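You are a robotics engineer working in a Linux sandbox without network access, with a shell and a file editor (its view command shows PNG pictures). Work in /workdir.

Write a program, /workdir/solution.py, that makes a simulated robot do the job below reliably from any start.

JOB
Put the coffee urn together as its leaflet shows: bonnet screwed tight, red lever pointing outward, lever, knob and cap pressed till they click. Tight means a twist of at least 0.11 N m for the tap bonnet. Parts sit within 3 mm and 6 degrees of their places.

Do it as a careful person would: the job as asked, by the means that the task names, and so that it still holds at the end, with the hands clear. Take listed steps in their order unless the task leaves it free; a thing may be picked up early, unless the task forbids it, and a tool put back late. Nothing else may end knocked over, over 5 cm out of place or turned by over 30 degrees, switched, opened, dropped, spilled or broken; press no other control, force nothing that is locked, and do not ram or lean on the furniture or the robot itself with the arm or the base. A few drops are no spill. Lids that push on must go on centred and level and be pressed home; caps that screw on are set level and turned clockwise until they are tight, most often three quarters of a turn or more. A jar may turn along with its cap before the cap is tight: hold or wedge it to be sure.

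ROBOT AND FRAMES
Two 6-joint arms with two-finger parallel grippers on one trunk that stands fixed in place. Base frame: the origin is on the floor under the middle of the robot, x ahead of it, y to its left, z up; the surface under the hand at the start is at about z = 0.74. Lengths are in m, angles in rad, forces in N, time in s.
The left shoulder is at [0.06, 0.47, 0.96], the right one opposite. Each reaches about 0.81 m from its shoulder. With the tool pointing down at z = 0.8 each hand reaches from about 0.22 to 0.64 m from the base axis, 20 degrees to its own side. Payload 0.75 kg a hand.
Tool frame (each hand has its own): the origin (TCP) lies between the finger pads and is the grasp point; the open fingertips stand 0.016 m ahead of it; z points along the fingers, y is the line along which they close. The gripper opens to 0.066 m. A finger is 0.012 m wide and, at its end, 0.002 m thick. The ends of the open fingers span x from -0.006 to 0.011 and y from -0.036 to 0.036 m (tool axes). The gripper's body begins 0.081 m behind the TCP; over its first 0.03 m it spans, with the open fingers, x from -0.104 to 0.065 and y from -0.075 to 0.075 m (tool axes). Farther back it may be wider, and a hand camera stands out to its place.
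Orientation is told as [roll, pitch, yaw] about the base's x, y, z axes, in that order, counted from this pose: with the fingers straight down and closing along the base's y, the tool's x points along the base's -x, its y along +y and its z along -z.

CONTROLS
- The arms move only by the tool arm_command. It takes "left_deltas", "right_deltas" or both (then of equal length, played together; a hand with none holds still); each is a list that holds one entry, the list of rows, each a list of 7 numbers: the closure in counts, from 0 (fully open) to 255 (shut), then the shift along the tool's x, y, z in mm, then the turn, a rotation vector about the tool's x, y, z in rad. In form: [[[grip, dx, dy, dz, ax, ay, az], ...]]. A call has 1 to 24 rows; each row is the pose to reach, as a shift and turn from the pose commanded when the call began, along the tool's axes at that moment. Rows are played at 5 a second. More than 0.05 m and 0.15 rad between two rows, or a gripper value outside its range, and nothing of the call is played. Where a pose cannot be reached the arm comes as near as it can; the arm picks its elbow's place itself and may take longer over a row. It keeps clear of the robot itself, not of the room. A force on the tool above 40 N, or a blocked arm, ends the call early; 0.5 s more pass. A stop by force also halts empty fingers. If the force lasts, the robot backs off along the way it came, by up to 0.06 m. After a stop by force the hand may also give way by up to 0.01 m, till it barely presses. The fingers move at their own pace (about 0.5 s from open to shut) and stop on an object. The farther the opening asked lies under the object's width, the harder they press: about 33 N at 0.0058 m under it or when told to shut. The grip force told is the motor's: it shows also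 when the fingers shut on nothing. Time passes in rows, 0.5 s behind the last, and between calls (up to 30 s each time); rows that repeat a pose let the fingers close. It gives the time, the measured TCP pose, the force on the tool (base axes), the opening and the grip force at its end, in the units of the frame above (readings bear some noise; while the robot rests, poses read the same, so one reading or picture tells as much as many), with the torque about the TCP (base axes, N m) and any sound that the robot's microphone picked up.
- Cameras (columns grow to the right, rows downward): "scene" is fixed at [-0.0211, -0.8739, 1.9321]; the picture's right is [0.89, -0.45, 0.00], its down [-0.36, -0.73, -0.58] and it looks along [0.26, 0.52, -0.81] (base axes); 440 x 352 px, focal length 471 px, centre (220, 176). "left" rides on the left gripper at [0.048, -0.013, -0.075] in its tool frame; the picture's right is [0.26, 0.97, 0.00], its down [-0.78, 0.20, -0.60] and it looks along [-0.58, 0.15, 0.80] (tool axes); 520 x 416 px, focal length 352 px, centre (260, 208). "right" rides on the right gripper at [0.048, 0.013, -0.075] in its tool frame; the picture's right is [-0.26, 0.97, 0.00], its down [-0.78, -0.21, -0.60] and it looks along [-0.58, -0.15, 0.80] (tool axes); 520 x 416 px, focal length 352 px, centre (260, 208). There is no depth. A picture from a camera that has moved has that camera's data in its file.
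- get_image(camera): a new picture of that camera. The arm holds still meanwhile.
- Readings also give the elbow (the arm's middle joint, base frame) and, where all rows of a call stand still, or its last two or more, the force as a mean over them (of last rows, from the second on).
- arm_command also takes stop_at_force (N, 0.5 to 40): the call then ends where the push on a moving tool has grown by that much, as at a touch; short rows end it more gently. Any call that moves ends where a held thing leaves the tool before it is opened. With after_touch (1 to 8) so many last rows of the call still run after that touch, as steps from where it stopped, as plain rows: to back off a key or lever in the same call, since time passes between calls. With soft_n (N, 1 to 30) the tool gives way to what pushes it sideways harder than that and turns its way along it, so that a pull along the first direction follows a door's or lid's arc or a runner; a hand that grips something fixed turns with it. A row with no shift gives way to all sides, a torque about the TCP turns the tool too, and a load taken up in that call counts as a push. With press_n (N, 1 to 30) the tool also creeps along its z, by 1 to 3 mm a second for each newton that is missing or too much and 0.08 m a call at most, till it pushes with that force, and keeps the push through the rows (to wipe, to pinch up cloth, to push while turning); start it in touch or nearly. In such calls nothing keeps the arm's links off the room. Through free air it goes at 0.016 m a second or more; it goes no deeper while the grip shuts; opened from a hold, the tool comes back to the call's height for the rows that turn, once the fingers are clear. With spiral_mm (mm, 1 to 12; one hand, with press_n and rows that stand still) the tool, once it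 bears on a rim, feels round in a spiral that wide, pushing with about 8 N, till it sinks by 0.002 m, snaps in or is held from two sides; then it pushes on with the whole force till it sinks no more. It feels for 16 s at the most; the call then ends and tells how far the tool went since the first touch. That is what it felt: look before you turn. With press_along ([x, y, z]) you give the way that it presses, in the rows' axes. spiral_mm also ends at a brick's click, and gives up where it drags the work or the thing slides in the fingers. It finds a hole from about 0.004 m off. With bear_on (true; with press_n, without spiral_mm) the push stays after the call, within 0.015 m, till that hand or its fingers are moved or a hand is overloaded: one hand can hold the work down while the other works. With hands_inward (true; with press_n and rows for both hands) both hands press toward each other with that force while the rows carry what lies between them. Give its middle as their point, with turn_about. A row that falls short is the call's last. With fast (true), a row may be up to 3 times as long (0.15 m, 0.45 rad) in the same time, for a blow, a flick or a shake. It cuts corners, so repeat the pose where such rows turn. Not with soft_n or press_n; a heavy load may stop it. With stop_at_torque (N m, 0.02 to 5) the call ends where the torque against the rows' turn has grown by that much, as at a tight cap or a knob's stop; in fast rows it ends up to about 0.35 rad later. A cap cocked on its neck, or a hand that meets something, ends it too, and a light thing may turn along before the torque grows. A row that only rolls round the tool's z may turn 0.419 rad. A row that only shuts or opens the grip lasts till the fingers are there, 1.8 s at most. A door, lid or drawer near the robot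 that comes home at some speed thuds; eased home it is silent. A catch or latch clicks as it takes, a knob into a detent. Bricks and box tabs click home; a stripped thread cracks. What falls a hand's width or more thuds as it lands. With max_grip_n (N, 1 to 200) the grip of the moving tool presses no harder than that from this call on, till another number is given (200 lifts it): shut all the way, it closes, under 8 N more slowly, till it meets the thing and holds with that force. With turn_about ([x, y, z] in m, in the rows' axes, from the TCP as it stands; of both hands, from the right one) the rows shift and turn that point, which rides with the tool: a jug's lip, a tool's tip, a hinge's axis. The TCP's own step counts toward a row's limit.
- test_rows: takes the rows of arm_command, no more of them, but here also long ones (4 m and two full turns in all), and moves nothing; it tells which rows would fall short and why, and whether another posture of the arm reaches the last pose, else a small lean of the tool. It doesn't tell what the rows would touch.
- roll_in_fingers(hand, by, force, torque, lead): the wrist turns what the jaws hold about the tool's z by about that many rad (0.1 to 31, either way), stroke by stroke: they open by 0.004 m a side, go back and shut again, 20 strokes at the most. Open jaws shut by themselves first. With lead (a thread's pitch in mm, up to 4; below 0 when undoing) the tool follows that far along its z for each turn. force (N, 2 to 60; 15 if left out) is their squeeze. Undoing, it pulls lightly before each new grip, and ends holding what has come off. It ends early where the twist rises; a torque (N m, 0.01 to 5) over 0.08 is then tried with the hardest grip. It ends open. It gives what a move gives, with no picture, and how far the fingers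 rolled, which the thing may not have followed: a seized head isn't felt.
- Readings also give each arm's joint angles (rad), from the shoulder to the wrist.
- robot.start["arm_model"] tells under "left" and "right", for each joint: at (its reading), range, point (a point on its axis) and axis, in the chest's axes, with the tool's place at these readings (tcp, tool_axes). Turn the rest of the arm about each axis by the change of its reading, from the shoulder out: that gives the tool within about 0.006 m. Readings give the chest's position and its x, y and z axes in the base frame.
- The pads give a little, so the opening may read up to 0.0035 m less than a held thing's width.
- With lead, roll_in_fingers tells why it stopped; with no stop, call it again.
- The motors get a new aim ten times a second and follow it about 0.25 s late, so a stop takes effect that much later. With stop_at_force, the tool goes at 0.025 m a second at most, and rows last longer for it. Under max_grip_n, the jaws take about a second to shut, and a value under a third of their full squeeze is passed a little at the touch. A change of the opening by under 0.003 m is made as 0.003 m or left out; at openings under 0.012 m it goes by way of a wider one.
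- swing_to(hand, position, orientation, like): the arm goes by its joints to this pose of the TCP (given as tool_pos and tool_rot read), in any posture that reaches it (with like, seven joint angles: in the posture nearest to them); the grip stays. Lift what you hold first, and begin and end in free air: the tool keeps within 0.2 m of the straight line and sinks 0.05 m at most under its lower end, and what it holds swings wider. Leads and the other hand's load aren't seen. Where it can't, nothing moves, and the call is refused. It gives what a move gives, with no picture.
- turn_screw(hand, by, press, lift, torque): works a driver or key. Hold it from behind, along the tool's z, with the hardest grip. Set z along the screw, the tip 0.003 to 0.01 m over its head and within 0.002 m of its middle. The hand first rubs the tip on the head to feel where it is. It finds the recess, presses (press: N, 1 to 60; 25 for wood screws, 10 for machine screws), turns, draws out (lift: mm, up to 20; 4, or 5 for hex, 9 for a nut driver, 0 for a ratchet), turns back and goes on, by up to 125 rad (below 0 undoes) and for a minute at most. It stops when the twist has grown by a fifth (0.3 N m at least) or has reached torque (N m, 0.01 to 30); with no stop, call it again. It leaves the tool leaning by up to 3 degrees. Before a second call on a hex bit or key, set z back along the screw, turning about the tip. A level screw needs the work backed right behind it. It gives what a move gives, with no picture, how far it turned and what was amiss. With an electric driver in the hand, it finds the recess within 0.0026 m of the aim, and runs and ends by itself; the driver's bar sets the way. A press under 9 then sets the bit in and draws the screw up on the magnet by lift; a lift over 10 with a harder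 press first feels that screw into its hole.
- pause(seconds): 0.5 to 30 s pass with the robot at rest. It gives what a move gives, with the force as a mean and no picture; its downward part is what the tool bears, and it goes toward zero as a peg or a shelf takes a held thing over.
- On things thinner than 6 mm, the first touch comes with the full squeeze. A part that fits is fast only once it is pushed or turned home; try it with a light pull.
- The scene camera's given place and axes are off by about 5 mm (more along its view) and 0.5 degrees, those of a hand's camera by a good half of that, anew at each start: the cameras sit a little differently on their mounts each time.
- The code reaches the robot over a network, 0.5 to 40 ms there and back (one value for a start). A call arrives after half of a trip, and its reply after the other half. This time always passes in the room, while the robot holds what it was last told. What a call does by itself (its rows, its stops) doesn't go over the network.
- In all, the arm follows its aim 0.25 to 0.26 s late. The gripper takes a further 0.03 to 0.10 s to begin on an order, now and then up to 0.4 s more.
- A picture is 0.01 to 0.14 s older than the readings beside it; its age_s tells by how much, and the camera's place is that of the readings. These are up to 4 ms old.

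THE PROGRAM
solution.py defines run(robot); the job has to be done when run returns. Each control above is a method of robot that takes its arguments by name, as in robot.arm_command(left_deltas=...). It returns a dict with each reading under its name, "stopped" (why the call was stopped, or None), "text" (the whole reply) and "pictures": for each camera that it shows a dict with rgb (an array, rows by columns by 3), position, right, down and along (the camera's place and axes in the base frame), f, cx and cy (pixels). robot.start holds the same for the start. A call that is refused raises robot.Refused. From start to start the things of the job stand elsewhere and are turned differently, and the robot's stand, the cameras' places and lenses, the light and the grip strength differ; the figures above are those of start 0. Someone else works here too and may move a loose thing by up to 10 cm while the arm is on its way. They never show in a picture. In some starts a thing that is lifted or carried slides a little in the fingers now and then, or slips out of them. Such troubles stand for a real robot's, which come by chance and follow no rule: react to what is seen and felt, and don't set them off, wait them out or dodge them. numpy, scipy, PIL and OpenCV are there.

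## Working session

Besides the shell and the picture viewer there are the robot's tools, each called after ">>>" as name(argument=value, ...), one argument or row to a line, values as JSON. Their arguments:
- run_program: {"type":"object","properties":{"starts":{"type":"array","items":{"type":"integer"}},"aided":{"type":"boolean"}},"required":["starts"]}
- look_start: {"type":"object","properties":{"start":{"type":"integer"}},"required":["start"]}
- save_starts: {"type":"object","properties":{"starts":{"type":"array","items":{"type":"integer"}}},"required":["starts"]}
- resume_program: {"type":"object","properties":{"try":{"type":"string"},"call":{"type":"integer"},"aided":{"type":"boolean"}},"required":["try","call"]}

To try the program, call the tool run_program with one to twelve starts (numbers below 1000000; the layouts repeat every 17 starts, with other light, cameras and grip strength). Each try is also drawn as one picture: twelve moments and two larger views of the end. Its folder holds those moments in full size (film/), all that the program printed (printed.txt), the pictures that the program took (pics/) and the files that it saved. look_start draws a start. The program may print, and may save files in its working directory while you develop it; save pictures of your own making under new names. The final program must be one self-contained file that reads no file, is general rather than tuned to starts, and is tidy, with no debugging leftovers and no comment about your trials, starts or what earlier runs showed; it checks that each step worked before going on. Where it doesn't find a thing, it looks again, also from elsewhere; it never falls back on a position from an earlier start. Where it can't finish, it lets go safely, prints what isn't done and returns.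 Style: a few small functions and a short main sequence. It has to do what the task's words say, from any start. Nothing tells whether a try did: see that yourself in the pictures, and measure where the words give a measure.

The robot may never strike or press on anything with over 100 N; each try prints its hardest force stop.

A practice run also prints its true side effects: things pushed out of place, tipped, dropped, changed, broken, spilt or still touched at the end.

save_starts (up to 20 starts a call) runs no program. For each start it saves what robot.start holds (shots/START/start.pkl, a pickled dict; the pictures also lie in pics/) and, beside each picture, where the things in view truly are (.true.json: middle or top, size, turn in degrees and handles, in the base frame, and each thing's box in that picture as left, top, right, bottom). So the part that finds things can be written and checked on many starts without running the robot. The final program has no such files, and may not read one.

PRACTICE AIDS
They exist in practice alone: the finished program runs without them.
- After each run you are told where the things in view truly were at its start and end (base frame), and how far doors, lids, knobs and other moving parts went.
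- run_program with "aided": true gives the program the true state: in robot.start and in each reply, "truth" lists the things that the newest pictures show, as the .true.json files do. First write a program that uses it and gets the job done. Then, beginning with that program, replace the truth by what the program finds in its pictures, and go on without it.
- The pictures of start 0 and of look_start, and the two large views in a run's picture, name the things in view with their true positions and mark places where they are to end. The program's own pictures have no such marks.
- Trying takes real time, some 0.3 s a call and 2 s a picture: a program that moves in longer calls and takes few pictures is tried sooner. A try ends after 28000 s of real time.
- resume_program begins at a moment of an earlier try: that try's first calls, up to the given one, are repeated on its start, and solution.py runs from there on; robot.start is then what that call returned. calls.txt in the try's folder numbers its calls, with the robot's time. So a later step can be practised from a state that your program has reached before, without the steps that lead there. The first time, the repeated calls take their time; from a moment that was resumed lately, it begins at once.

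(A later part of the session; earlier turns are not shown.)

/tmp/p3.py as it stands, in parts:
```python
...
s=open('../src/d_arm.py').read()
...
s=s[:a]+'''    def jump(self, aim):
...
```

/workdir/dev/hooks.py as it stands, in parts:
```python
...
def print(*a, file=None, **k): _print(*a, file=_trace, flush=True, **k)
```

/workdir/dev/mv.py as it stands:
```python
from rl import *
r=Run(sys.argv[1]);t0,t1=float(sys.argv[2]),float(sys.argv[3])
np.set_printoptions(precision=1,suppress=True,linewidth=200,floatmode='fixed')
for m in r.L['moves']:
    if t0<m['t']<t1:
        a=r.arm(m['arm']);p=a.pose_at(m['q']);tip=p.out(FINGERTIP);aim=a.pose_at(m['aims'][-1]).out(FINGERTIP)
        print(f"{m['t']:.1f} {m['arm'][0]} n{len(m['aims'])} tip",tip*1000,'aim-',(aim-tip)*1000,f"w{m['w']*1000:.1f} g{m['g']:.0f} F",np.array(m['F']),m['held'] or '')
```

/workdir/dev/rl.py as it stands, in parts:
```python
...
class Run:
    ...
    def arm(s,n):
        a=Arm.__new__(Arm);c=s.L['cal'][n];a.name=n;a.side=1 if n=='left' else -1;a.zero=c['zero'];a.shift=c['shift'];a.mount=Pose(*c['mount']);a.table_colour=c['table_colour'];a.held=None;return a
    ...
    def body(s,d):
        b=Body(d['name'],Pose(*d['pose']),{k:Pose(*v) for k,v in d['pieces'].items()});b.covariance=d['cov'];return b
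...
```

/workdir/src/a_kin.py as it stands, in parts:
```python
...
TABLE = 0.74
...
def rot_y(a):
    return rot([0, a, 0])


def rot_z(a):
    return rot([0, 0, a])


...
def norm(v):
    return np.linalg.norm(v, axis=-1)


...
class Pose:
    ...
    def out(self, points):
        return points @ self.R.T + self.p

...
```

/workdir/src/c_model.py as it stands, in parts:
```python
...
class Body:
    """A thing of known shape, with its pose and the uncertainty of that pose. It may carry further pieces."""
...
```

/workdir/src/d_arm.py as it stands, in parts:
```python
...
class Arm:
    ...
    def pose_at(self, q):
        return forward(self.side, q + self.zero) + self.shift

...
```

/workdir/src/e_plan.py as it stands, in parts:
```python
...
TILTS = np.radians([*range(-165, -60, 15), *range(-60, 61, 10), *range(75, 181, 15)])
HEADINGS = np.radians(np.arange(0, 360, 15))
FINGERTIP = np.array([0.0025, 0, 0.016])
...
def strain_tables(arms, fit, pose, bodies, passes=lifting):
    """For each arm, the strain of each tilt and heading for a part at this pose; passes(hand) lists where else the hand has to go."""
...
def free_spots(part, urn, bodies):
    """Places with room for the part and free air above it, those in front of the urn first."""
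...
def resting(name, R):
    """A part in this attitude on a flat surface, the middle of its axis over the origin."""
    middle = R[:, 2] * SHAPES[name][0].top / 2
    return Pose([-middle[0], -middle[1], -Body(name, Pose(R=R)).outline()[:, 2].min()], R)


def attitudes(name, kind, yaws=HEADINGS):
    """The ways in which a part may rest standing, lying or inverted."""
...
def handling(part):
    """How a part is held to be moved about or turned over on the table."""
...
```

```bash
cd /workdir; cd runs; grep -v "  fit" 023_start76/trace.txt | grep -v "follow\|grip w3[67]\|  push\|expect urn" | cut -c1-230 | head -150
```

```text
STOCK t47/80 04:18:11 missing [] []
== plunger t47/80 04:18:11
 route right c0.8 tilt 30 None
  expect plunger v17 0.75
  expect plunger v18 0.71
 grip w5.8 g27.2
  hold err [-0.8  0.6  0.3] lean 1/0 w6.0
  hold err [-0.3  0.3  0.1] lean 1/0 w6.0
 lowered r left [ 0.2  1.1 26.7] F [-0.6 -1.5 -1.5]
  hold err [-0.1  0.8  0.3] lean 1/0 w6.0
 lowered r left [0.7 0.4 3.6] F [1.4 3.2 0.7]
 engaged h45.7 lat [0.9 0.6]
  expect plunger v24 0.69
 INSPECT plunger True 0.12 d[-0.3 -0.2  0.1] lean 0.3 yaw 0 fast False TRUE v24 d[-1.2  1.2  0.5] tilt 0 yaw -150 urn [536.0  36.0] -108.0 0
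== spring t194/80 04:20:26
 route right c2.7 tilt 20 [320.0  40.0 740.0]
  expect spring v25 0.50
  expect spring v26 0.51
 grip w12.2 g5.3
  hold err [ 0.0  0.4 -1.4] lean 0/0 w12.2
 lowered r left [-0.8  1.9  2.4] F [-0.3 -0.7  0.6]
 route left c0.3 tilt 10 None
  expect spring v32 0.42
  expect spring v33 0.41
 grip w12.7 g7.1
  TEXT 284.1 stopped in row 6 (left hand): the held thing left the tool; the commanded pose is now the measured one ['stopped in row 6 (left hand): the held thing left the tool; the commanded pose is now the measured one']
spring: the spring slipped out of the fingers
  MOVED spring v33->v34 [ 8.0 21.0  0.0] to [327.0  63.0 748.0] tilt 0
STOCK t326/362 04:23:56 missing [] []
== spring t326/362 04:23:56
  expect spring v49 0.37
 EXAM spring v49 q0.37 lean 1/0 at [325.0  62.0 750.0] err [-2.0 -1.0  2.0] tv49
 route left c0.3 tilt 10 None
  expect spring v53 0.43
  expect spring v54 0.42
 grip w12.0 g10.0
  hold err [-1.7 -1.1  2.0] lean 0/1 w12.0
  hold err [-2.0 -1.2  2.3] lean 0/1 w12.0
 lowered l left [ 1.4 -0.0 34.5] F [ 1.1 -0.5  1.6]
  hold err [-1.4 -0.6  2.2] lean 0/1 w12.0
 lowered l left [-1.0 -0.5 -0.2] F [-1.3  3.0  0.0]
 engaged h77.3 lat [-1.1 -0.5]
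  expect spring v59 0.51
 INSPECT spring True 1.04 d[-0.9 -0.8 -2.9] lean 1.5 yaw 0 fast False TRUE v59 d[-0.9  0.2  0.3] tilt 0 yaw 39 urn [536.0  36.0] -108.0 0
 AGAIN
 grip w12.0 g9.3
  hold err [ 0.3 -1.1 -0.4] lean 1/1 w12.0
 lowered l left [-1.2  0.6 -2.4] F [-1.5  1.8 -1.9]
 engaged h75.1 lat [-1.3  0.7]
  expect spring v62 0.44
 INSPECT spring True 0.37 d[-0.8  0.4  0.7] lean 0.3 yaw -0 fast False TRUE v62 d[-2.1  0.9  0.3] tilt 0 yaw 38 urn [536.0  36.0] -108.0 0
== bonnet t326/507 04:27:17
 route right c2.6 tilt 40 None
  expect bonnet v66 0.49
  expect bonnet v67 0.49
  hold err [-1.1  0.8 -0.3] lean 0/1 w36.0
  hold err [-1.3  0.6 -0.9] lean 1/0 w36.0
 lowered r left [-0.0  0.5  4.3] F [-1.7 -3.6  2.5]
 engaged h70.4 lat [0.1 0.5]
 on thread h70.4
 screwed h63.9 [ -5  -7  -8  -5  -2 -12 -12  -6 -16  -4   0   1  -3   0  -2   3   1   0   3   2  13  13  20   8  20] True
  expect bonnet v96 0.57
 INSPECT bonnet True 0.37 d[-0.1  0.0 -1.1] lean 0.6 yaw -0 fast True TRUE v96 d[-0.5  0.1  0.2] tilt 0 yaw 60 urn [528.0  34.0] -103.0 0
== lever t889/517 04:35:48
 route right c2.5 tilt 40 None
  jump r True [ 70.8  41.7  61.8 -40.9  67.3  86.7] [ 63.4  -3.9 141.9 111.1 -29.0 -68.6] None
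  expect lever v99 0.63
  expect lever v100 0.57
 grip w17.0 g28.6
  jump r False [ 53.7  13.0 143.3  69.3 -22.2 -32.2] [ 69.3  54.5  20.6 -37.5  87.7  68.4] None
  hold err [-2.5 -0.4 -0.2] lean 0/3 w17.0
  hold err [-2.8  0.6  0.0] lean 1/2 w17.0
 lowered r left [1.1 0.2 4.4] F [ -3.5 -10.6  -0.5]
 engaged h99.5 lat [1.2 0.2]
  expect lever v105 0.55
 INSPECT lever True 0.33 d[ 0.0 -0.3  1.0] lean 0.4 yaw -1 fast False TRUE v105 d[-0.7 -1.4  0.1] tilt 6 yaw -2 urn [527.0  34.0] -103.0 0
 TAMP
 lowered r left [1.3 1.1 8.2] F [1.8 2.6 1.1]
  expect lever v108 0.50
 INSPECT lever True 0.54 d[ 0.2 -0.0 -1.0] lean 0.2 yaw 3 fast False TRUE v108 d[ 0.6  2.0 -1.9] tilt 7 yaw 7 urn [528.0  34.0] -103.0 0
 TAMP
 lowered r left [2.2 0.8 9.0] F [1.4 0.4 2.2]
  TEXT 1025.9 stopped in row 3 (right hand): the force on the tool passed its limit at 81 N (the readings are from after the stop); the commanded pose is now the measured one ['stopped in row 3 (right hand): the force on the tool 
  MOVED lever v109->v110 [11.0 14.0  2.0] to [393.0  80.0 849.0] tilt 6
  expect lever v111 0.35
 INSPECT lever True 0.72 d[-0.1 -0.3  2.1] lean 3.5 yaw 1 fast False TRUE v111 d[ -7.0 -14.2   0.1] tilt 6 yaw -53 urn [528.0  34.0] -103.0 0
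 TAMP
 lowered r left [0.1 1.0 8.0] F [-1.0 -1.8  1.6]
  TEXT 1062.6 None ['heard: snap']
  expect lever v114 0.32
 INSPECT lever True 0.15 d[ 0.1 -0.4  0.2] lean 0.2 yaw -0 fast True TRUE v114 d[ -7.2 -13.2   0.1] tilt 0 yaw -53 urn [528.0  34.0] -103.0 0
== seal t1073/517 04:40:04
 route right c6.8 tilt -75 [340.0  -7.0 750.0]
  expect seal v115 0.68
  expect seal v116 0.54
 grip w17.3 g5.3
  hold err [-1.2 -1.3  1.0] lean 87/93 w14.9
 lowered r left [0.9 0.6 2.6] F [-0.8 -0.9  0.5]
  expect seal v120 0.66
 EXAM seal v120 q0.66 lean 89/90 at [341.0 -18.0 749.0] err [-1.0 -0.0 -0.0] tv120
 route right c4.1 tilt -40 [260.0 -20.0 740.0]
  jump r True [ 54.6  32.8  62.2  -0.6  86.0 -16.8] [  44.2    9.1  115.9 -109.4  -35.6   83.6] None
  expect seal v121 0.66
  expect seal v122 0.59
 grip w16.6 g3.8
  jump r False [  44.7   13.0   99.1 -124.9  -42.7  102.9] [49.6 22.6 76.1 40.5 81.4 89.0] None
  hold err [-0.4  0.3 -1.9] lean 1/179 w14.9
 lowered r left [-0.3  0.2  2.0] F [-1.6 -1.9  0.3]
  expect seal v125 0.69
 EXAM seal v125 q0.69 lean 1/180 at [259.0 -19.0 752.0] err [-1.0  1.0 -1.0] tv125
 route right c0.7 tilt 20 None
  expect seal v129 0.69
  expect seal v130 0.60
 grip w15.6 g4.4
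  hold err [-0.8  0.4  0.3] lean 0/179 w15.6
  hold err [-1.7  0.4 -0.2] lean 0/180 w15.6
 lowered r left [-0.2  0.6 13.9] F [-0.9 -0.6  1.3]
 engaged h55.9 lat [-0.1  0.6]
 lowered l left [ 1.0 -0.4 11.2] F [-0.6  0.5  2.7]
  expect seal v137 0.65
 INSPECT seal True 0.17 d[-0.0 -0.1 -0.5] lean 0.2 yaw 0 fast False TRUE v137 d[ 1.4 -0.3  0.8] tilt 180 yaw 157 urn [528.0  34.0] -103.0 0
== tube t1334/1325 04:46:45
 route right c0.3 tilt 10 None
  expect tube v140 0.62
  expect tube v141 0.60
 grip w10.6 g23.5
  hold err [-1.5  1.1 -0.8] lean 1/0 w10.6
  hold err [-1.0  1.0  0.3] lean 1/1 w10.6
 lowered r left [0.4 0.6 3.3] F [ 0.1 -0.1  1.3]
 engaged h45.3 lat [0.8 0.9]
  expect tube v146 0.67
 INSPECT tube True 0.67 d[ 0.2  0.3 -2.0] lean 0.2 yaw 0 fast False TRUE v146 d[ 1.1  0.7 -0.0] tilt 0 yaw 60 urn [528.0  34.0] -103.0 0
== cap t1404/1362 04:48:12
 route right c0.4 tilt 10 None
  expect cap v149 0.55
  expect cap v150 0.51
 grip w19.0 g28.6
  hold err [-1.2  0.4  0.2] lean 0/0 w19.0
  hold err [-1.2  1.2  0.1] lean 0/1 w19.0
 lowered r left [1.6 0.4 5.3] F [1.0 1.2 3.3]
 engaged h157.3 lat [1.7 0.6]
  TEXT 1457.9 None ['heard: snap']
  expect cap v155 0.54
 INSPECT cap True 0.20 d[-0.2 -0.0  0.6] lean 0.1 yaw 0 fast True TRUE v155 d[ 0.4 -0.5 -0.5] tilt 0 yaw -145 urn [528.0  34.0] -103.0 0
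== pump t1468/1362 04:49:37
 route right c1.8 tilt 50 None
  expect pump v158 0.64
  expect pump v159 0.48
 grip w10.8 g28.0
  TEXT 1496.8 stopped in row 6 (right hand): the held thing left the tool; the commanded pose is now the measured one ['stopped in row 6 (right hand): the held thing left the tool; the commanded pose is now the measured one']
```

```bash
cd /workdir/runs; grep -v "  fit" 023_start76/trace.txt | awk '/== lever/{f=1} /== seal/{f=0} f' | grep -E "push|TAMP|lowered" | cut -c1-130; cd ../dev; python3 mv.py 023_start76 1005 1032 | cut -c1-150; grep "fit.* v1\(05\|08\|09\|11\|14\) " ../runs/023_start76/trace.txt | grep -v "pot+\|scout" | sort -k6 -t' ' | awk '{print $1,$2,$3,$4,$5}' | sort -k2,2 -k5,5r | awk '!s[$2]++'
```

```text
 lowered r left [1.1 0.2 4.4] F [ -3.5 -10.6  -0.5]
  push r 2 left [1.3 0.1 3.9] F [ 1.3  2.5 10.0] w17.0
  push r 4 left [1.9 0.1 3.8] F [ 0.4 -1.2 14.8] w17.0
  push r 7 left [-2.0  1.0  0.2] F [ 1.4  1.3 14.2] w17.0
 TAMP
 lowered r left [1.3 1.1 8.2] F [1.8 2.6 1.1]
  push r 2 left [1.4 1.0 7.9] F [-0.6 -0.3  7.7] w4.8
  push r 5 left [1.6 0.7 7.6] F [ 5.1  7.4 12.0] w4.8
  push r 7 left [ 1.5 -0.5  7.0] F [ 1.2  1.8 12.5] w4.8
  push r 9 left [ 1.5 -1.3  6.8] F [ 1.6  6.5 16.1] w4.8
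  push r 12 left [ 1.6 -2.0  6.5] F [ 0.3  5.4 18.2] w4.8
  push r 14 left [ 1.4 -3.1  6.7] F [-6.4 -0.1 19.5] w5.3
  push r 18 left [ 2.5 -4.5  6.6] F [-3.8  5.2 22.0] w5.8
  push r 21 left [ 4.0 -6.1  6.8] F [-7.8  4.1 23.0] w6.2
  push r 24 left [ 5.3 -7.1  6.8] F [-6.6 10.8 29.5] w6.7
  push r 27 left [ 6.3 -8.2  6.8] F [-9.6  8.0 30.7] w7.0
  push r 30 left [  8.6 -11.5   6.4] F [-12.8   6.7  34.0] w7.0
 TAMP
 lowered r left [2.2 0.8 9.0] F [1.4 0.4 2.2]
  push r 2 left [1.7 0.3 8.9] F [-1.2 -1.0  6.8] w3.6
  push r 5 left [2.4 0.1 8.8] F [ 0.7 -0.1 11.2] w3.6
  push r 8 left [ 2.9 -0.1  8.8] F [ 4.9  6.2 14.1] w3.6
  push r 11 left [ 2.5 -1.3  8.6] F [-0.3  4.6 15.6] w3.6
  push r 13 left [ 1.9 -2.3  8.4] F [-2.5  1.7 18.4] w3.6
  push r 16 left [ 2.0 -3.4  8.5] F [-1.4  7.5 20.5] w4.3
  push r 19 left [ 2.6 -5.1  8.5] F [-8.9  1.7 24.2] w4.8
  push r 22 left [ 4.4 -7.2  9.3] F [-8.8  3.7 27.4] w5.0
  push r 26 left [ 27.7 -42.2 -31.3] F [-0.6 -1.4  0.6] w3.6
 TAMP
 lowered r left [0.1 1.0 8.0] F [-1.0 -1.8  1.6]
  push r 2 left [0.4 1.3 7.7] F [2.4 2.0 9.4] w5.0
  push r 5 left [-0.3  0.2  7.2] F [-1.2 -1.2 12.5] w5.0
  push r 7 left [-0.7 -0.4  7.2] F [ 1.2  2.1 14.6] w5.0
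  push r 10 left [-1.2 -1.1  6.0] F [-1.7 -1.0 14.4] w5.0
  push r 11 left [-0.9 -1.3  6.1] F [-2.1  2.0 16.3] w5.0
1005.1 r n20 tip [389.9  53.4 922.0] aim- [ 3.1  2.6 28.3] w66.0 g0 F [ 1.8  4.0 -1.0] 
1006.4 r n1 tip [389.8  53.7 922.4] aim- [ 1.8  2.3 17.0] w3.6 g0 F [-0.7  0.0 -0.9] 
1008.4 r n7 tip [400.7  67.8 864.3] aim- [ 1.5  4.8 18.5] w3.6 g0 F [ 1.0  1.8 -0.3] 
1009.7 r n4 tip [400.6  67.2 862.7] aim- [ 1.4  5.7 20.0] w3.6 g0 F [-2.1 -2.4 -0.8] 
1011.0 r n4 tip [400.3  68.7 863.9] aim- [ 1.4  4.5 19.3] w3.6 g0 F [ 1.1  2.3 -0.8] 
1012.5 r n4 tip [400.2  67.4 861.1] aim- [ 1.4  5.9 18.7] w3.6 g0 F [-1.0 -0.9 -0.4] 
1013.8 r n4 tip [401.2  69.5 860.9] aim- [ 0.5  3.9 16.1] w3.6 g0 F [1.4 1.6 0.3] 
1015.1 r n4 tip [402.0  69.6 860.4] aim- [-0.3  3.8 16.4] w3.6 g0 F [1.4 0.4 2.2] 
1016.3 r n3 tip [401.5  69.1 860.3] aim- [-2.4  0.3 -0.5] w3.6 g0 F [-1.2 -1.0  6.8] 
1017.6 r n3 tip [401.4  68.8 860.2] aim- [-4.9 -2.5 -7.3] w3.6 g0 F [ 0.7 -0.1 11.2] 
1018.7 r n3 tip [401.3  68.6 860.2] aim- [ -7.1  -5.2 -14.2] w3.6 g0 F [ 4.9  6.2 14.1] 
1019.9 r n3 tip [400.6  67.5 859.9] aim- [  1.6 -13.0 -20.5] w3.6 g0 F [-0.3  4.6 15.6] 
1021.0 r n3 tip [400.3  66.9 859.7] aim- [ 10.3 -20.8 -26.2] w3.6 g0 F [-2.5  1.7 18.4] 
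1022.1 r n3 tip [400.7  66.4 859.8] aim- [ 18.4 -28.8 -32.2] w4.3 g2 F [-1.4  7.5 20.5] 
1023.2 r n3 tip [401.4  65.1 859.7] aim- [ 27.1 -37.8 -38.7] w4.8 g3 F [-8.9  1.7 24.2] 
1024.4 r n3 tip [403.2  63.9 860.6] aim- [ 33.8 -46.1 -45.7] w5.0 g4 F [-8.8  3.7 27.4] 
1025.9 r n3 tip [425.5  28.3 819.6] aim- [ 23.0 -25.0 -12.6] w3.6 g0 F [-0.6 -1.4  0.6] 
1026.8 r n2 tip [425.4  28.5 819.7] aim- [ 2.9  5.2 18.0] w3.6 g0 F [-0.4 -1.6  0.5] 
1029.2 r n9 tip [389.8  53.3 917.2] aim- [ 1.2  1.7 20.5] w3.6 g0 F [4.4 7.6 1.3] 
1030.4 r n1 tip [388.5  54.9 917.5] aim- [ 2.4  1.6 17.7] w65.5 g0 F [1.0 2.8 0.3] 
fit239 v105 find_on_urn* lever q0.59
fit263 v108 find_on_urn* lever q0.53
fit274 v109 glance plunger+bonnet q0.60
fit278 v111 find_on_urn* lever q0.35
fit302 v114 find_on_urn* lever q0.33
```

```bash
cd /workdir/runs; grep -v "  fit" 023_start83/trace.txt | awk '/== lever/{f=1} f' | grep -v "expect urn" | cut -c1-200 | head -130
```

```text
== lever t568/81 04:30:10
 route right c0.7 tilt 20 None
  expect lever v66 0.55
  expect lever v67 0.57
 grip w16.9 g32.9
  TEXT 596.4 stopped in row 5 (right hand): the held thing left the tool; the commanded pose is now the measured one ['stopped in row 5 (right hand): the held thing left the tool; the commanded pose i
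lever: the lever slipped out of the fingers
  MOVED lever v67->v68 [36.0 15.0 -4.0] to [ 350.0 -166.0  750.0] tilt 180
STOCK t639/673 04:32:09 missing [] ["lever off 1 fallen False {'name': 'tap lever', 'centre': [0.35, -0.166, 0.75], 'size': [0.018, 0.051, 0.02], 'yaw': -91.0, 'tilt': 180, 'foot_top_z': [0.74, 0.76],
== lever t639/673 04:32:09
  expect lever v83 0.58
 EXAM lever v83 q0.58 lean 179/180 at [ 350.0 -165.0  751.0] err [-0.0  1.0  1.0] tv83
 route right c16.3 tilt 180 [300.0 -41.0 760.0]
  expect lever v84 0.57
  MOVED lever v84->v85 [-14.0  87.0   0.0] to [336.0 -79.0 750.0] tilt 180
  expect lever v85 0.04
lever: the lever is not where it was
STOCK t774/807 04:35:32 missing [] ["lever off 4 fallen False {'name': 'tap lever', 'centre': [0.336, -0.079, 0.75], 'size': [0.018, 0.051, 0.02], 'yaw': -93.0, 'tilt': 180, 'foot_top_z': [0.74, 0.76]
== lever t774/807 04:35:32
  expect lever v101 0.59
 EXAM lever v101 q0.59 lean 179/180 at [336.0 -80.0 750.0] err [-0.0 -1.0  0.0] tv101
 route right c16.3 tilt 180 [300.0 -41.0 760.0]
  expect lever v102 0.58
  expect lever v103 0.57
 grip w50.2 g17.8
  hold err [-1.3 -0.1  0.5] lean 176/176 w50.2
 lowered r left [0.3 0.8 6.7] F [0.7 0.5 1.4]
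  expect lever v106 0.57
 EXAM lever v106 q0.57 lean 179/180 at [301.0 -55.0 751.0] err [-0.0  0.0  1.0] tv106
 route right c16.4 tilt 180 [300.0 -41.0 760.0]
  expect lever v107 0.61
  expect lever v108 0.57
 grip w50.2 g19.0
  hold err [-0.5 -0.3  0.4] lean 177/176 w50.2
 lowered r left [0.2 0.9 6.2] F [ 0.0 -0.1  1.8]
  expect lever v111 0.56
 EXAM lever v111 q0.56 lean 177/180 at [300.0 -55.0 751.0] err [-1.0 -0.0  1.0] tv111
 route right c16.3 tilt 180 [300.0 -41.0 760.0]
  expect lever v112 0.61
  expect lever v113 0.58
 grip w50.2 g19.0
  hold err [-0.6 -0.4  0.0] lean 176/176 w50.2
 lowered r left [-0.3  0.2  6.2] F [-2.3 -2.6 -0.3]
  expect lever v116 0.56
 EXAM lever v116 q0.56 lean 177/180 at [302.0 -55.0 750.0] err [-0.0  1.0  0.0] tv116
 route right c16.4 tilt 180 [300.0 -41.0 760.0]
  expect lever v117 0.60
  expect lever v118 0.58
 grip w50.2 g18.5
  hold err [-0.3  0.2  0.2] lean 177/176 w50.2
 lowered r left [0.8 0.3 6.7] F [-0.8 -1.0  1.9]
  expect lever v121 0.56
 EXAM lever v121 q0.56 lean 178/180 at [301.0 -55.0 751.0] err [-1.0  1.0  1.0] tv121
 route right c16.3 tilt 180 [300.0 -41.0 760.0]
  expect lever v122 0.54
  expect lever v123 0.55
 grip w50.2 g18.6
  hold err [-1.1 -0.4  0.3] lean 176/176 w50.2
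 lowered r left [0.7 0.6 6.8] F [-1.6 -1.3 -0.5]
  expect lever v126 0.56
 EXAM lever v126 q0.56 lean 178/180 at [301.0 -55.0 750.0] err [0.0 1.0 0.0] tv126
 route right c16.3 tilt 180 [300.0 -41.0 760.0]
  expect lever v127 0.62
  expect lever v128 0.55
 grip w50.2 g19.0
  hold err [-0.4 -0.4  0.4] lean 177/176 w50.2
 lowered r left [0.5 1.0 6.2] F [-2.0 -2.9  0.1]
  expect lever v131 0.57
 EXAM lever v131 q0.57 lean 178/180 at [301.0 -55.0 752.0] err [-0.0 -0.0  2.0] tv131
lever: the lever cannot be brought into a good grip
STOCK t1281/1314 04:48:49 missing [] ["lever off 16 fallen False {'name': 'tap lever', 'centre': [0.301, -0.055, 0.75], 'size': [0.018, 0.051, 0.02], 'yaw': -180.0, 'tilt': 180, 'foot_top_z': [0.74, 0
== lever t1281/1314 04:48:49
  expect lever v147 0.33
 EXAM lever v147 q0.33 lean 1/180 at [299.0 -58.0 748.0] err [-2.0 -3.0 -2.0] tv147
 route left c0.5 tilt 20 None
  expect lever v151 0.38
  expect lever v152 0.21
lever: the fingers missed the lever
STOCK t1447/1482 04:51:45 missing [] ["lever off 1 fallen False {'name': 'tap lever', 'centre': [0.299, -0.054, 0.75], 'size': [0.018, 0.051, 0.02], 'yaw': 179.0, 'tilt': 180, 'foot_top_z': [0.74, 0.7
== lever t1447/1482 04:51:45
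  expect lever v168 0.56
 EXAM lever v168 q0.56 lean 177/180 at [300.0 -53.0 749.0] err [ 1.0  1.0 -1.0] tv168
 route right c16.4 tilt 180 [300.0 -41.0 760.0]
  expect lever v169 0.61
  expect lever v170 0.54
 grip w50.2 g19.4
  hold err [-0.4 -0.2 -0.5] lean 176/176 w50.2
 lowered r left [1.3 0.2 6.4] F [-1.5 -1.8  1.5]
  expect lever v173 0.57
 EXAM lever v173 q0.57 lean 178/180 at [301.0 -56.0 752.0] err [-1.0 -0.0  2.0] tv173
 route right c16.3 tilt 180 [300.0 -41.0 760.0]
  expect lever v174 0.60
  expect lever v175 0.58
 grip w50.2 g18.6
  hold err [ 0.2  0.4 -0.2] lean 176/175 w50.0
 lowered r left [-0.8  0.7  6.6] F [0.3 0.2 0.8]
  expect lever v178 0.56
 EXAM lever v178 q0.56 lean 177/180 at [299.0 -56.0 751.0] err [-0.0  0.0  1.0] tv178
 route right c16.3 tilt 180 [300.0 -41.0 760.0]
  expect lever v179 0.55
  expect lever v180 0.55
 grip w50.2 g18.6
  hold err [-0.4  0.1  0.4] lean 176/176 w50.2
 lowered r left [0.3 1.1 6.5] F [-0.6 -0.8  0.1]
  expect lever v183 0.56
 EXAM lever v183 q0.56 lean 177/180 at [300.0 -54.0 750.0] err [-0.0  2.0  0.0] tv183
 route right c16.3 tilt 180 [300.0 -41.0 760.0]
  expect lever v184 0.60
  expect lever v185 0.57
 grip w50.2 g18.5
  hold err [-0.4 -0.1  0.7] lean 176/176 w50.2
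 lowered r left [0.2 0.7 6.4] F [-2.1 -2.9  0.0]
  expect lever v188 0.57
 EXAM lever v188 q0.57 lean 178/180 at [300.0 -55.0 751.0] err [-1.0  1.0  1.0] tv188
 route right c16.3 tilt 180 [300.0 -41.0 760.0]
  expect lever v189 0.55
  expect lever v190 0.58
 grip w50.2 g18.2
  hold err [-0.2  0.6  0.3] lean 176/176 w50.2
 lowered r left [-0.0  1.1  6.2] F [-2.1 -2.9  0.4]
  expect lever v193 0.57
 EXAM lever v193 q0.57 lean 178/180 at [302.0 -55.0 751.0] err [-0.0  1.0  1.0] tv193
 route right c16.3 tilt 180 [300.0 -41.0 760.0]
  expect lever v194 0.60
  expect lever v195 0.57
 grip w50.2 g18.8
  hold err [-0.4 -0.2  0.0] lean 176/177 w50.2
 lowered r left [0.1 1.0 6.4] F [-1.0 -2.0 -0.2]
  expect lever v198 0.56
 EXAM lever v198 q0.56 lean 178/180 at [300.0 -55.0 751.0] err [-1.0  0.0  1.0] tv198
```

```bash
cd /workdir/runs; for d in 022_* 023_*; do echo -n "${d:4}: "; grep -v "  fit" $d/trace.txt | awk '/== lever/{f=1} /== seal/{f=0} f' | grep -E "route|push|TAMP|snap|INSPECT|engaged|AGAIN" | tail -n +1 | awk '/route/{printf "%s%s ",$2,$5} /engaged/{printf "%s ",$2} /push/{gsub(/[\[\]]/," "); printf "%s:%s ",$3,$7} /TAMP/{printf "TAMP "} /snap/{printf "SNAP "} /AGAIN/{printf "AGAIN "} /INSPECT/{for(i=1;i<NF;i++) if($i=="tilt") printf "(t%s y%s) ",$(i+1),$(i+3)} END{print ""}' | cut -c1-330; done
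```

```text
start68: right0 right0 h94.6 (t6 y-1) TAMP 2:7.8 5:7.5 7:7.2 10:6.6 12:5.4 13:5.6 SNAP 16:5.5 (t0 y-3) 
start69: right10 h97.5 2:2.0 4:1.4 6:1.2 9:0.1 (t8 y0) TAMP 2:7.8 4:7.5 7:7.2 9:6.8 SNAP 12:6.1 (t0 y-1) 
start71: right20 right0 h99.1 2:3.8 5:3.8 7:3.4 SNAP 10:2.1 (t0 y1) 
start72: right20 h98.6 2:2.2 3:2.1 SNAP 6:2.0 (t0 y0) 
start73: right20 h101.5 2:4.1 1:3.9 4:3.5 7:3.1 SNAP 9:1.4 (t0 y1) 
start74: right0 h99.2 2:3.1 3:2.9 6:2.6 SNAP 9:1.1 (t0 y2) 
start75: 
start77: right-10 left10 h98.3 2:2.9 4:2.8 7:0.7 (t6 y-3) TAMP 2:9.5 5:9.3 7:8.6 9:6.1 9:5.9 SNAP 11:6.0 (t0 y-3) 
start70: right0 h98.1 2:3.0 5:2.8 SNAP 8:2.0 (t0 y1) 
start76: right40 h99.5 2:3.9 4:3.8 7:0.2 (t6 y-2) TAMP 2:7.9 5:7.6 7:7.0 9:6.8 12:6.5 14:6.7 18:6.6 21:6.8 24:6.8 27:6.8 30:6.4 (t7 y7) TAMP 2:8.9 5:8.8 8:8.8 11:8.6 13:8.4 16:8.5 19:8.5 22:9.3 26:-31.3 (t6 y-53) TAMP 2:7.7 5:7.2 7:7.2 10:6.0 SNAP 11:6.1 (t0 y-53) 
start78: right-10 left0 h98.5 2:3.3 5:3.1 7:2.9 10:0.8 (t8 y0) TAMP 2:8.4 5:8.7 8:7.7 10:6.9 12:5.8 SNAP 13:5.3 (t0 y-2) 
start79: right10 left0 left0 h98.6 2:3.3 5:3.2 SNAP 7:3.0 (t0 y-2) 
start80: right0 left0 h100.3 2:4.7 4:4.5 7:3.4 8:3.1 SNAP 11:2.0 (t0 y-3) 
start81: right0 left0 h100.5 2:5.0 4:3.5 5:3.2 8:0.3 SNAP (t0 y-3) 
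start82: right0 right10 h105.1 2:5.1 0:3.8 1:2.8 2:2.4 5:1.8 7:1.7 SNAP 10:0.3 (t0 y0) 
start83: right20 right180 right180 right180 right180 right180 right180 right180 left20 right180 right180 right180 right180 right180 right180 right180 right180 right180 right180 right180 right180 
start84: right0 h98.4 2:2.8 4:2.7 SNAP 7:1.8 (t0 y1) 
start88: right-20 right0 h98.1 2:2.2 4:2.2 7:1.3 8:0.8 (t9 y3) TAMP 2:9.1 5:9.1 8:8.6 10:8.5 SNAP 13:7.3 (t0 y4) 
start92: right10 h98.5 2:3.3 5:3.1 7:2.7 SNAP 10:1.9 (t0 y1) 
start94: right10 left10 h99.3 2:4.2 5:3.9 SNAP 7:3.3 (t0 y0) 
```

```bash
cd /workdir/dev; python3 rl.py 023_start76 239 263 274 278 302 v104
```

```text
(no output)
```

View /workdir/view/a.png

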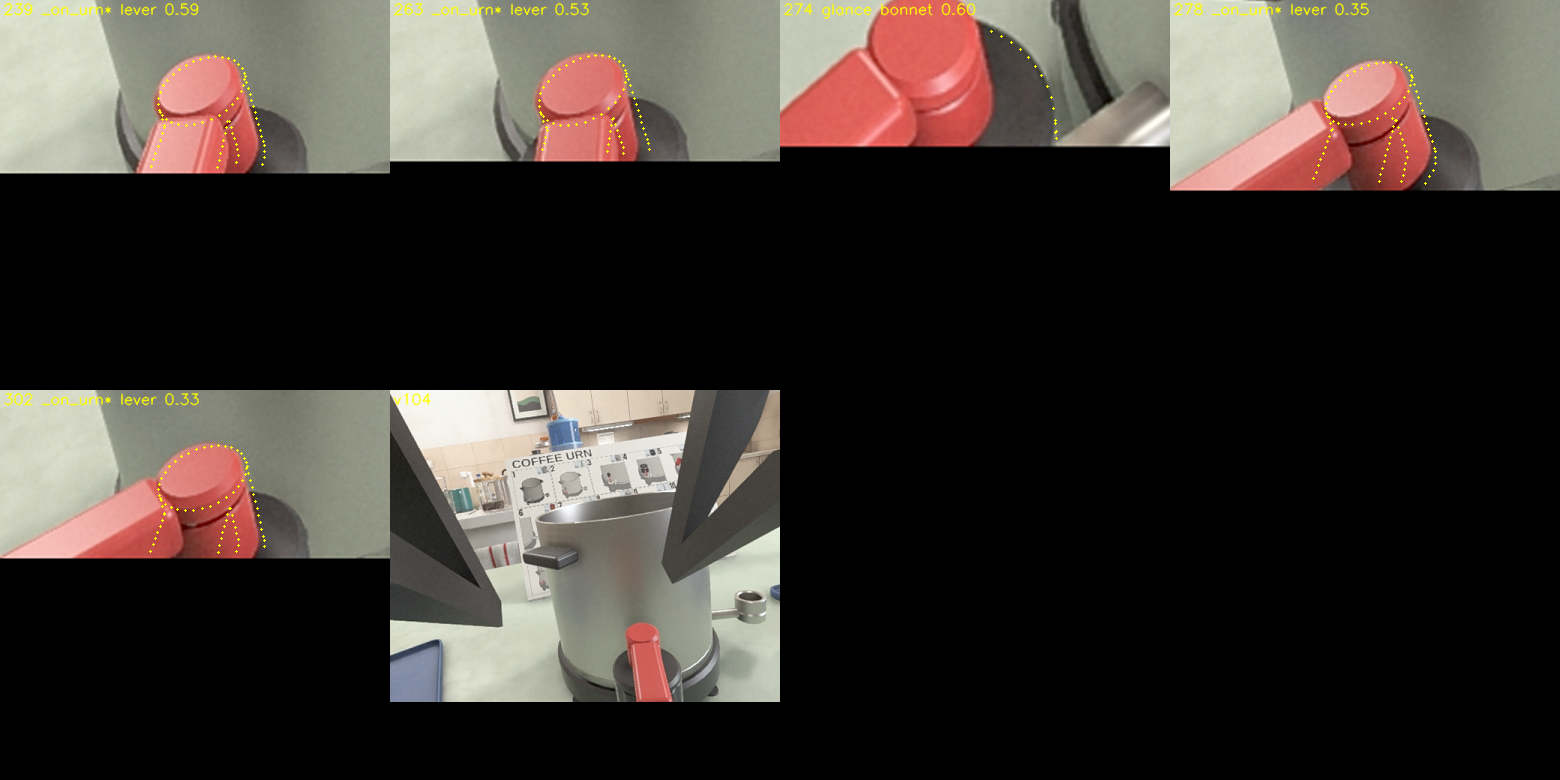

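```bash
cd /workdir/dev; cat > t28.py <<'E'
# creep of the fingertips in tamps
from rl import *
np.set_printoptions(precision=1,suppress=True,linewidth=200,floatmode='fixed')
for d in sorted(glob.glob('/workdir/runs/02[023]*')):
    r=Run(d.split('/')[-1]);seq=[]
    for m in r.L['moves']+[None]:
        if m and len(m['aims'])==3 and m['held'] is None and m['w']<.009:
            seq.append(m)
        elif seq and not (m and m['arm']!=seq[0]['arm']):
            a=r.arm(seq[0]['arm']);P=np.array([a.pose_at(s['q']).out(FINGERTIP) for s in seq])*1000
            print(d[-11:],seq[0]['arm'][0],f"z{P[0,2]:.0f} lean {180-np.degrees(a.pose_at(seq[0]['q']).lean):.0f} e{seq[0]['q'][2]:.1f}",'creep',norm((P-P[0])[:,:2])[1:],'F',np.array(seq[-2]['F']) if len(seq)>1 else '', 'snap' in str(seq[-1]['extra']));seq=[]
E
python3 t28.py; cd ../runs;  for p in cap:pump knob:END; do for d in 022_* 023_*; do echo -n "${d:4}: "; grep -v "  fit" $d/trace.txt | awk "/== ${p%:*}/{f=1} /${p#*:} t/{f=0} f" | grep -E "push|TAMP|snap|AGAIN" | awk '/push/{l=$3} /TAMP/{printf "(%s) TAMP ",l} /snap/{printf "SNAP>%s ",l} /AGAIN/{printf "AGAIN "} END{printf "| "}'; done; echo; done
```

```text
020_start52 r z863 lean 17 e1.3 creep [0.6] F [-1.1 -0.9  8.5] True
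022_start68 r z863 lean 9 e1.3 creep [0.6 1.1 1.9 1.3 1.5 1.9] F [-1.8  4.2 19.3] True
022_start69 r z863 lean 17 e1.3 creep [0.6 0.6 0.3 0.7] F [ 3.0  4.0 14.9] True
022_start77 l z863 lean 17 e1.3 creep [0.1 1.2 2.6 2.2 2.1] F [-3.1  2.7 16.5] True
023_start70 r z916 lean 9 e1.4 creep [0.4 0.9 2.0 2.5] F [ 1.6  0.7 17.6] True
023_start70 l z971 lean 35 e1.2 creep [0.5 0.9 1.1 1.4] F [ 2.8 -2.6 15.4] True
023_start76 r z862 lean 26 e1.0 creep [0.9 2.2 2.5 2.6 3.4 4.3 5.4 5.6 6.3 9.6] F [-9.6  8.0 30.7] False
023_start76 r z860 lean 26 e1.0 creep [ 0.3  0.5  1.8  2.4  2.8  3.9  5.4 47.3] F [-8.8  3.7 27.4] False
023_start76 r z862 lean 26 e1.0 creep [2.0 2.2 2.8 2.2] F [-1.7 -1.0 14.4] True
023_start78 l z860 lean 18 e1.4 creep [0.4 1.3 2.8 3.5 3.9] F [-1.5 -1.9 15.9] True
023_start88 r z859 lean 9 e1.5 creep [0.1 1.2 1.5 2.9] F [ 1.6  1.4 15.3] True
023_start88 r z917 lean 17 e1.1 creep [1.0 0.5 1.5] F [-0.9 -1.2 13.2] True
start68: SNAP>4 | start69: SNAP>9 | start71: SNAP>11 | start72: SNAP>5 | start73: SNAP>10 | start74: SNAP> | start75: | start77: SNAP>5 | start70: (11) TAMP SNAP>10 | start76: SNAP>10 | start78: SNAP>7 | start79: SNAP>7 | start80: SNAP>5 | start81: SNAP>7 | start82: SNAP>7 | start83: | start84: SNAP>10 | start88: (12) TAMP SNAP>8 | start92: SNAP>7 | start94: SNAP>8 | 
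start68: SNAP>8 | start69: SNAP>10 | start71: SNAP>17 | start72: SNAP>20 | start73: SNAP>7 | start74: SNAP>11 | start75: | start77: | start70: (22) TAMP SNAP>10 | start76: SNAP>11 | start78: SNAP>11 | start79: SNAP>10 | start80: SNAP>8 | start81: SNAP>10 | start82: SNAP>17 | start83: | start84: SNAP>11 | start88: SNAP>14 | start92: SNAP>8 | start94: SNAP>10 | 
```

```bash
cd /workdir/dev; cat > t29.py <<'E'
# flip planning for the inverted lever of 023_start83
from rl import *
np.set_printoptions(precision=1,suppress=True,linewidth=200,floatmode='fixed')
r=Run('023_start83');f=[f for f in r.L['fits'] if f['view']==111][-1]
part=r.body(f['after']);others=[r.body(o) for o in f['others']];urn=[o for o in others if o.name=='urn'][0];arms=[r.arm('right'),r.arm('left')]
part.pose=resting('lever',rot_z(part.pose.yaw)@rot_y(0)@attitudes('lever','inverted',[np.pi])[0].R)+[.3,-.055,TABLE]
moving=handling(part);print(moving,part.pose.lean)
def show(T,tag):
    for a in T: print(tag,a.name,{int(round(np.degrees(TILTS[i]))):round(T[a][i].min(),1) for i in range(len(TILTS)) if T[a][i].min()<np.inf})
show(strain_tables(arms,moving,part.pose,[*others,part]),'take')
for spot in list(free_spots(part,urn,others+[part]))[:2]:
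  print(spot)
  for pose in attitudes('lever','lying',HEADINGS[::6]):
    p=pose+spot;show(strain_tables(arms[:1],moving,p,[*others,Body('lever',p)]),f'lying z{(p.p[2]-TABLE)*1000:.1f} {p.R[:,0]} {p.R[:,2]}')
E
python3 t29.py
```

```text
Fit(site=(133, 0), guides=('plunger', 'bonnet'), arrive=140, entry=111, seat=99, hold=13, width=50, squeeze=20, drop=0, press=26, search=2.2, reach=1.5, offset=16, keyed=True) 3.0799999999999934
take right {-165: np.float64(0.5), 165: np.float64(0.6), 180: np.float64(0.2)}
take left {-165: np.float64(0.5), -150: np.float64(1.8), 150: np.float64(1.7), 165: np.float64(0.7), 180: np.float64(0.5)}
[0.4 0.0 0.7]
lying z9.0 [ 0.0  1.0 -0.1] [1.0 0.0 0.0] right {-120: np.float64(1.5), -105: np.float64(0.9), 105: np.float64(0.7), 120: np.float64(1.4), 135: np.float64(4.6)}
lying z9.0 [-1.0  0.0 -0.1] [0.0 1.0 0.0] right {-120: np.float64(1.8), -105: np.float64(0.7), -90: np.float64(1.7), 90: np.float64(1.4), 105: np.float64(0.4), 120: np.float64(1.6), 135: np.float64(4.8)}
lying z9.0 [-0.0 -1.0 -0.1] [-1.0  0.0  0.0] right {-90: np.float64(0.9), -75: np.float64(0.4), -60: np.float64(1.3), -50: np.float64(2.9), 60: np.float64(1.5), 75: np.float64(0.6), 90: np.float64(4.2)}
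lying z9.0 [ 1.0 -0.0 -0.1] [-0.0 -1.0  0.0] right {-60: np.float64(1.2), -50: np.float64(3.0), 50: np.float64(2.5), 60: np.float64(1.4)}
lying z9.0 [ 0.0 -1.0 -0.1] [1.0 0.0 0.0] right {-120: np.float64(1.3), -105: np.float64(0.6), 90: np.float64(0.9), 105: np.float64(0.4), 120: np.float64(1.3), 135: np.float64(4.5)}
lying z9.0 [ 1.0 -0.0 -0.1] [0.0 1.0 0.0] right {-120: np.float64(2.6), 120: np.float64(1.7), 135: np.float64(4.7)}
lying z9.0 [ 0.0  1.0 -0.1] [-1.0  0.0  0.0] right {-75: np.float64(0.6), -60: np.float64(1.4), -50: np.float64(3.0), 60: np.float64(1.6), 75: np.float64(0.8)}
lying z9.0 [-1.0  0.0 -0.1] [-0.0 -1.0  0.0] right {-90: np.float64(1.4), -75: np.float64(0.3), -60: np.float64(1.6), -50: np.float64(3.6), 50: np.float64(3.0), 60: np.float64(1.8), 75: np.float64(0.7), 90: np.float64(1.7), 105: np.float64(2.6)}
[0.3 0.0 0.7]
lying z9.0 [ 0.0  1.0 -0.1] [1.0 0.0 0.0] right {-90: np.float64(1.4), 90: np.float64(1.8), 105: np.float64(0.9), 120: np.float64(1.5)}
lying z9.0 [-1.0  0.0 -0.1] [0.0 1.0 0.0] right {-120: np.float64(2.1), -105: np.float64(0.8), -90: np.float64(0.8), 90: np.float64(0.4), 105: np.float64(0.4), 120: np.float64(1.8), 135: np.float64(5.1)}
lying z9.0 [-0.0 -1.0 -0.1] [-1.0  0.0  0.0] right {-90: np.float64(0.4), -75: np.float64(0.5), -60: np.float64(1.5), 90: np.float64(0.4), 105: np.float64(0.8)}
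lying z9.0 [ 1.0 -0.0 -0.1] [-0.0 -1.0  0.0] right {-90: np.float64(0.7), -75: np.float64(0.4), -60: np.float64(1.3), -50: np.float64(3.2), 50: np.float64(2.7), 60: np.float64(1.5), 75: np.float64(0.8), 90: np.float64(0.9)}
lying z9.0 [ 0.0 -1.0 -0.1] [1.0 0.0 0.0] right {-90: np.float64(0.4), -75: np.float64(0.9), 90: np.float64(0.7), 105: np.float64(0.5), 120: np.float64(1.3)}
lying z9.0 [ 1.0 -0.0 -0.1] [0.0 1.0 0.0] right {-120: np.float64(1.5), -105: np.float64(0.8), -90: np.float64(1.0), 90: np.float64(0.9), 105: np.float64(0.4), 120: np.float64(1.3), 135: np.float64(4.9)}
lying z9.0 [ 0.0  1.0 -0.1] [-1.0  0.0  0.0] right {-90: np.float64(1.4), -75: np.float64(0.8), -60: np.float64(1.7), 90: np.float64(1.3)}
lying z9.0 [-1.0  0.0 -0.1] [-0.0 -1.0  0.0] right {-90: np.float64(0.4), -75: np.float64(0.3), -60: np.float64(1.8), -50: np.float64(4.3), 50: np.float64(3.7), 60: np.float64(2.1), 75: np.float64(0.8), 90: np.float64(0.8)}
```

```bash
cd /workdir/runs; f(){ grep -v "  fit" 023_start$1/trace.txt | awk "/== $2/{f=1} /== $3/{f=0} f" | grep -v "expect urn\|  push\|follow\|grip w3[67]" | cut -c1-170 | head -$4; echo; }; f 80 knob END 45; f 88 bonnet lever 22; f 79 lever seal 24;  f 70 knob END 12; f 76 pump basket 22 | tail -18
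```

```text
== knob t1421/1621 04:52:33
 route left c0.8 tilt 30 None
  expect knob v185 0.27
knob: the knob is not where it was
STOCK t1688/1721 04:54:13 missing [] []
== knob t1688/1721 04:54:13
  expect knob v201 0.41
 EXAM knob v201 q0.41 lean 2/7 at [272.0 522.0 756.0] err [3.0 5.0 0.0] tv201
 route left c0.9 tilt 30 None
  expect knob v205 0.25
knob: the knob is not where it was
STOCK t1818/1852 04:56:22 missing [] ["urn off 9 fallen False {'name': 'coffee urn', 'centre': [0.547, 0.092, 0.827], 'size': [0.224, 0.238, 0.175], 'yaw': -89.0, 'tilt':
== knob t1818/1852 04:56:22
  expect knob v221 0.41
 EXAM knob v221 q0.41 lean 2/7 at [272.0 521.0 756.0] err [3.0 4.0 0.0] tv221
 route left c0.9 tilt 30 None
  expect knob v225 0.27
knob: the knob is not where it was
STOCK t1951/1986 04:58:36 missing [] []
== knob t1951/1986 04:58:36
  expect knob v241 0.43
 EXAM knob v241 q0.43 lean 3/7 at [272.0 521.0 756.0] err [3.0 4.0 0.0] tv241
 route left c1.0 tilt 30 None
  expect knob v245 0.65
  expect knob v246 0.41
 grip w34.2 g33.1
  hold err [5.2 4.5 2.6] lean 0/1 w34.2
  hold err [4.9 4.4 2.3] lean 1/1 w34.2
 lowered l left [ 0.9 -0.6  4.8] F [ 1.6 -0.5  3.3]
 engaged h197.9 lat [ 1.1 -0.8]
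  TEXT 2079.3 None ['heard: snap']
  expect knob v251 0.53
 INSPECT knob True 0.33 d[ 0.6 -0.2 -0.7] lean 0.4 yaw 0 fast True TRUE v251 d[ 0.5 -0.5  0.3] tilt 0 yaw -86 urn [574.0 118.0] -89.0 0
The urn is assembled.
END t2094/2099 05:01:01

== bonnet t222/79 04:22:22
 route right c0.6 tilt 20 None
  MOVED bonnet v34->v35 [12.0 -4.0  0.0] to [ 320.0 -591.0  757.0] tilt 0
  expect bonnet v35 0.61
  MOVED bonnet v35->v36 [ 77.0 -27.0   0.0] to [ 397.0 -618.0  757.0] tilt 0
  expect bonnet v36 0.08
bonnet: the bonnet is not where it was
bonnet: the views disagree about a tray
STOCK t354/386 04:25:36 missing [] []
== bonnet t354/386 04:25:36
  expect bonnet v66 0.70
 EXAM bonnet v66 q0.70 lean 1/0 at [ 400.0 -620.0  759.0] err [ 3.0 -2.0  2.0] tv66
 route right c0.6 tilt 20 None
  expect bonnet v70 0.69
  expect bonnet v71 0.63
  hold err [5.1 1.7 0.1] lean 1/2 w36.6
  hold err [4.9 1.5 0.5] lean 1/1 w36.6
 lowered r left [0.3 0.5 6.0] F [-2.4 -2.5  1.3]
 engaged h72.0 lat [0.5 0.5]
 on thread h72.0
 screwed h64.3 [-2 -2 -6 -7 -1 -3 -6 -4 -7 -5  2  0  3 -1  1 -2 -1  1  0  0 11 15 26] True
  MOVED urn v96->v97 [-6.0 -4.0  0.0] to [ 509.0 -122.0  827.0] tilt 0

== lever t708/79 04:33:05
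 route right c1.8 tilt 10 [302.0  19.0 742.0]
  expect lever v76 0.66
  expect lever v77 0.62
 grip w16.4 g26.8
  hold err [-4.5 -0.2  2.6] lean 14/17 w16.4
 lowered r left [2.4 0.2 5.8] F [-1.1 -1.1  0.0]
 route left c0.3 tilt 0 None
  expect lever v82 0.60
  expect lever v83 0.36
 grip w16.8 g27.3
  hold err [-9.6  0.4 10.2] lean 4/1 w16.8
lever: the lever has shifted in the fingers
  hold err [-11.5  -1.3  10.5] lean 13/18 w16.8
 lowered l left [ 0.2 -1.8 12.3] F [-0.4  0.7  4.4]
STOCK t853/888 04:37:18 missing [] ["lever off 8 fallen False {'name': 'tap lever', 'centre': [0.298, 0.028, 0.748], 'size': [0.018, 0.051, 0.02], 'yaw': -120.0, 'tilt': 
== lever t853/888 04:37:18
  expect lever v102 0.58
 EXAM lever v102 q0.58 lean 11/15 at [291.0  25.0 753.0] err [-7.0 -3.0  5.0] tv102
 route left c0.3 tilt 0 None
  expect lever v106 0.63
  expect lever v107 0.46
 grip w16.8 g27.2
  hold err [-8.1  0.8 10.0] lean 3/10 w16.8

== knob t1102/1229 04:44:59
 route left c0.6 tilt 20 None
  expect knob v146 0.86
  expect knob v147 0.65
 grip w34.3 g32.5
  hold err [-1.7 -2.8 -0.1] lean 1/0 w34.3
  hold err [-1.0 -2.8  0.4] lean 0/2 w34.3
 lowered l left [ 0.9 -0.9  4.6] F [ 6.0 -9.0  5.7]
 engaged h197.6 lat [ 1.3 -1.2]
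  expect knob v152 0.63
 INSPECT knob True 0.18 d[0.5 0.0 0.3] lean 0.2 yaw -0 fast False TRUE v152 d[ 0.7 -0.9  1.3] tilt 0 yaw 148 urn [443.0 -11.0] -96.0 0
 TAMP

  expect pump v159 0.48
 grip w10.8 g28.0
  TEXT 1496.8 stopped in row 6 (right hand): the held thing left the tool; the commanded pose is now the measured one ['stopped in row 6 (right hand): the held thing left
pump: the pump slipped out of the fingers
STOCK t1537/1570 04:51:16 missing [] []
== pump t1537/1570 04:51:16
  expect pump v175 0.59
 EXAM pump v175 q0.59 lean 1/0 at [ 558.0 -500.0  813.0] err [ 2.0 -1.0 -0.0] tv175
 route right c1.9 tilt 50 None
  expect pump v179 0.59
  expect pump v180 0.49
 grip w10.8 g28.0
  hold err [-1.2  0.9  0.4] lean 0/1 w10.8
 lowered r left [0.5 0.3 6.2] F [1.0 1.2 0.9]
 engaged h40.2 lat [1.1 0.8]
  expect pump v184 0.54
 INSPECT pump True 0.55 d[ 0.1 -0.1  1.6] lean 0.3 yaw -0 fast False TRUE v184 d[ 0.3 -0.7  0.1] tilt 0 yaw -2 urn [528.0  34.0] -103.0 0
```

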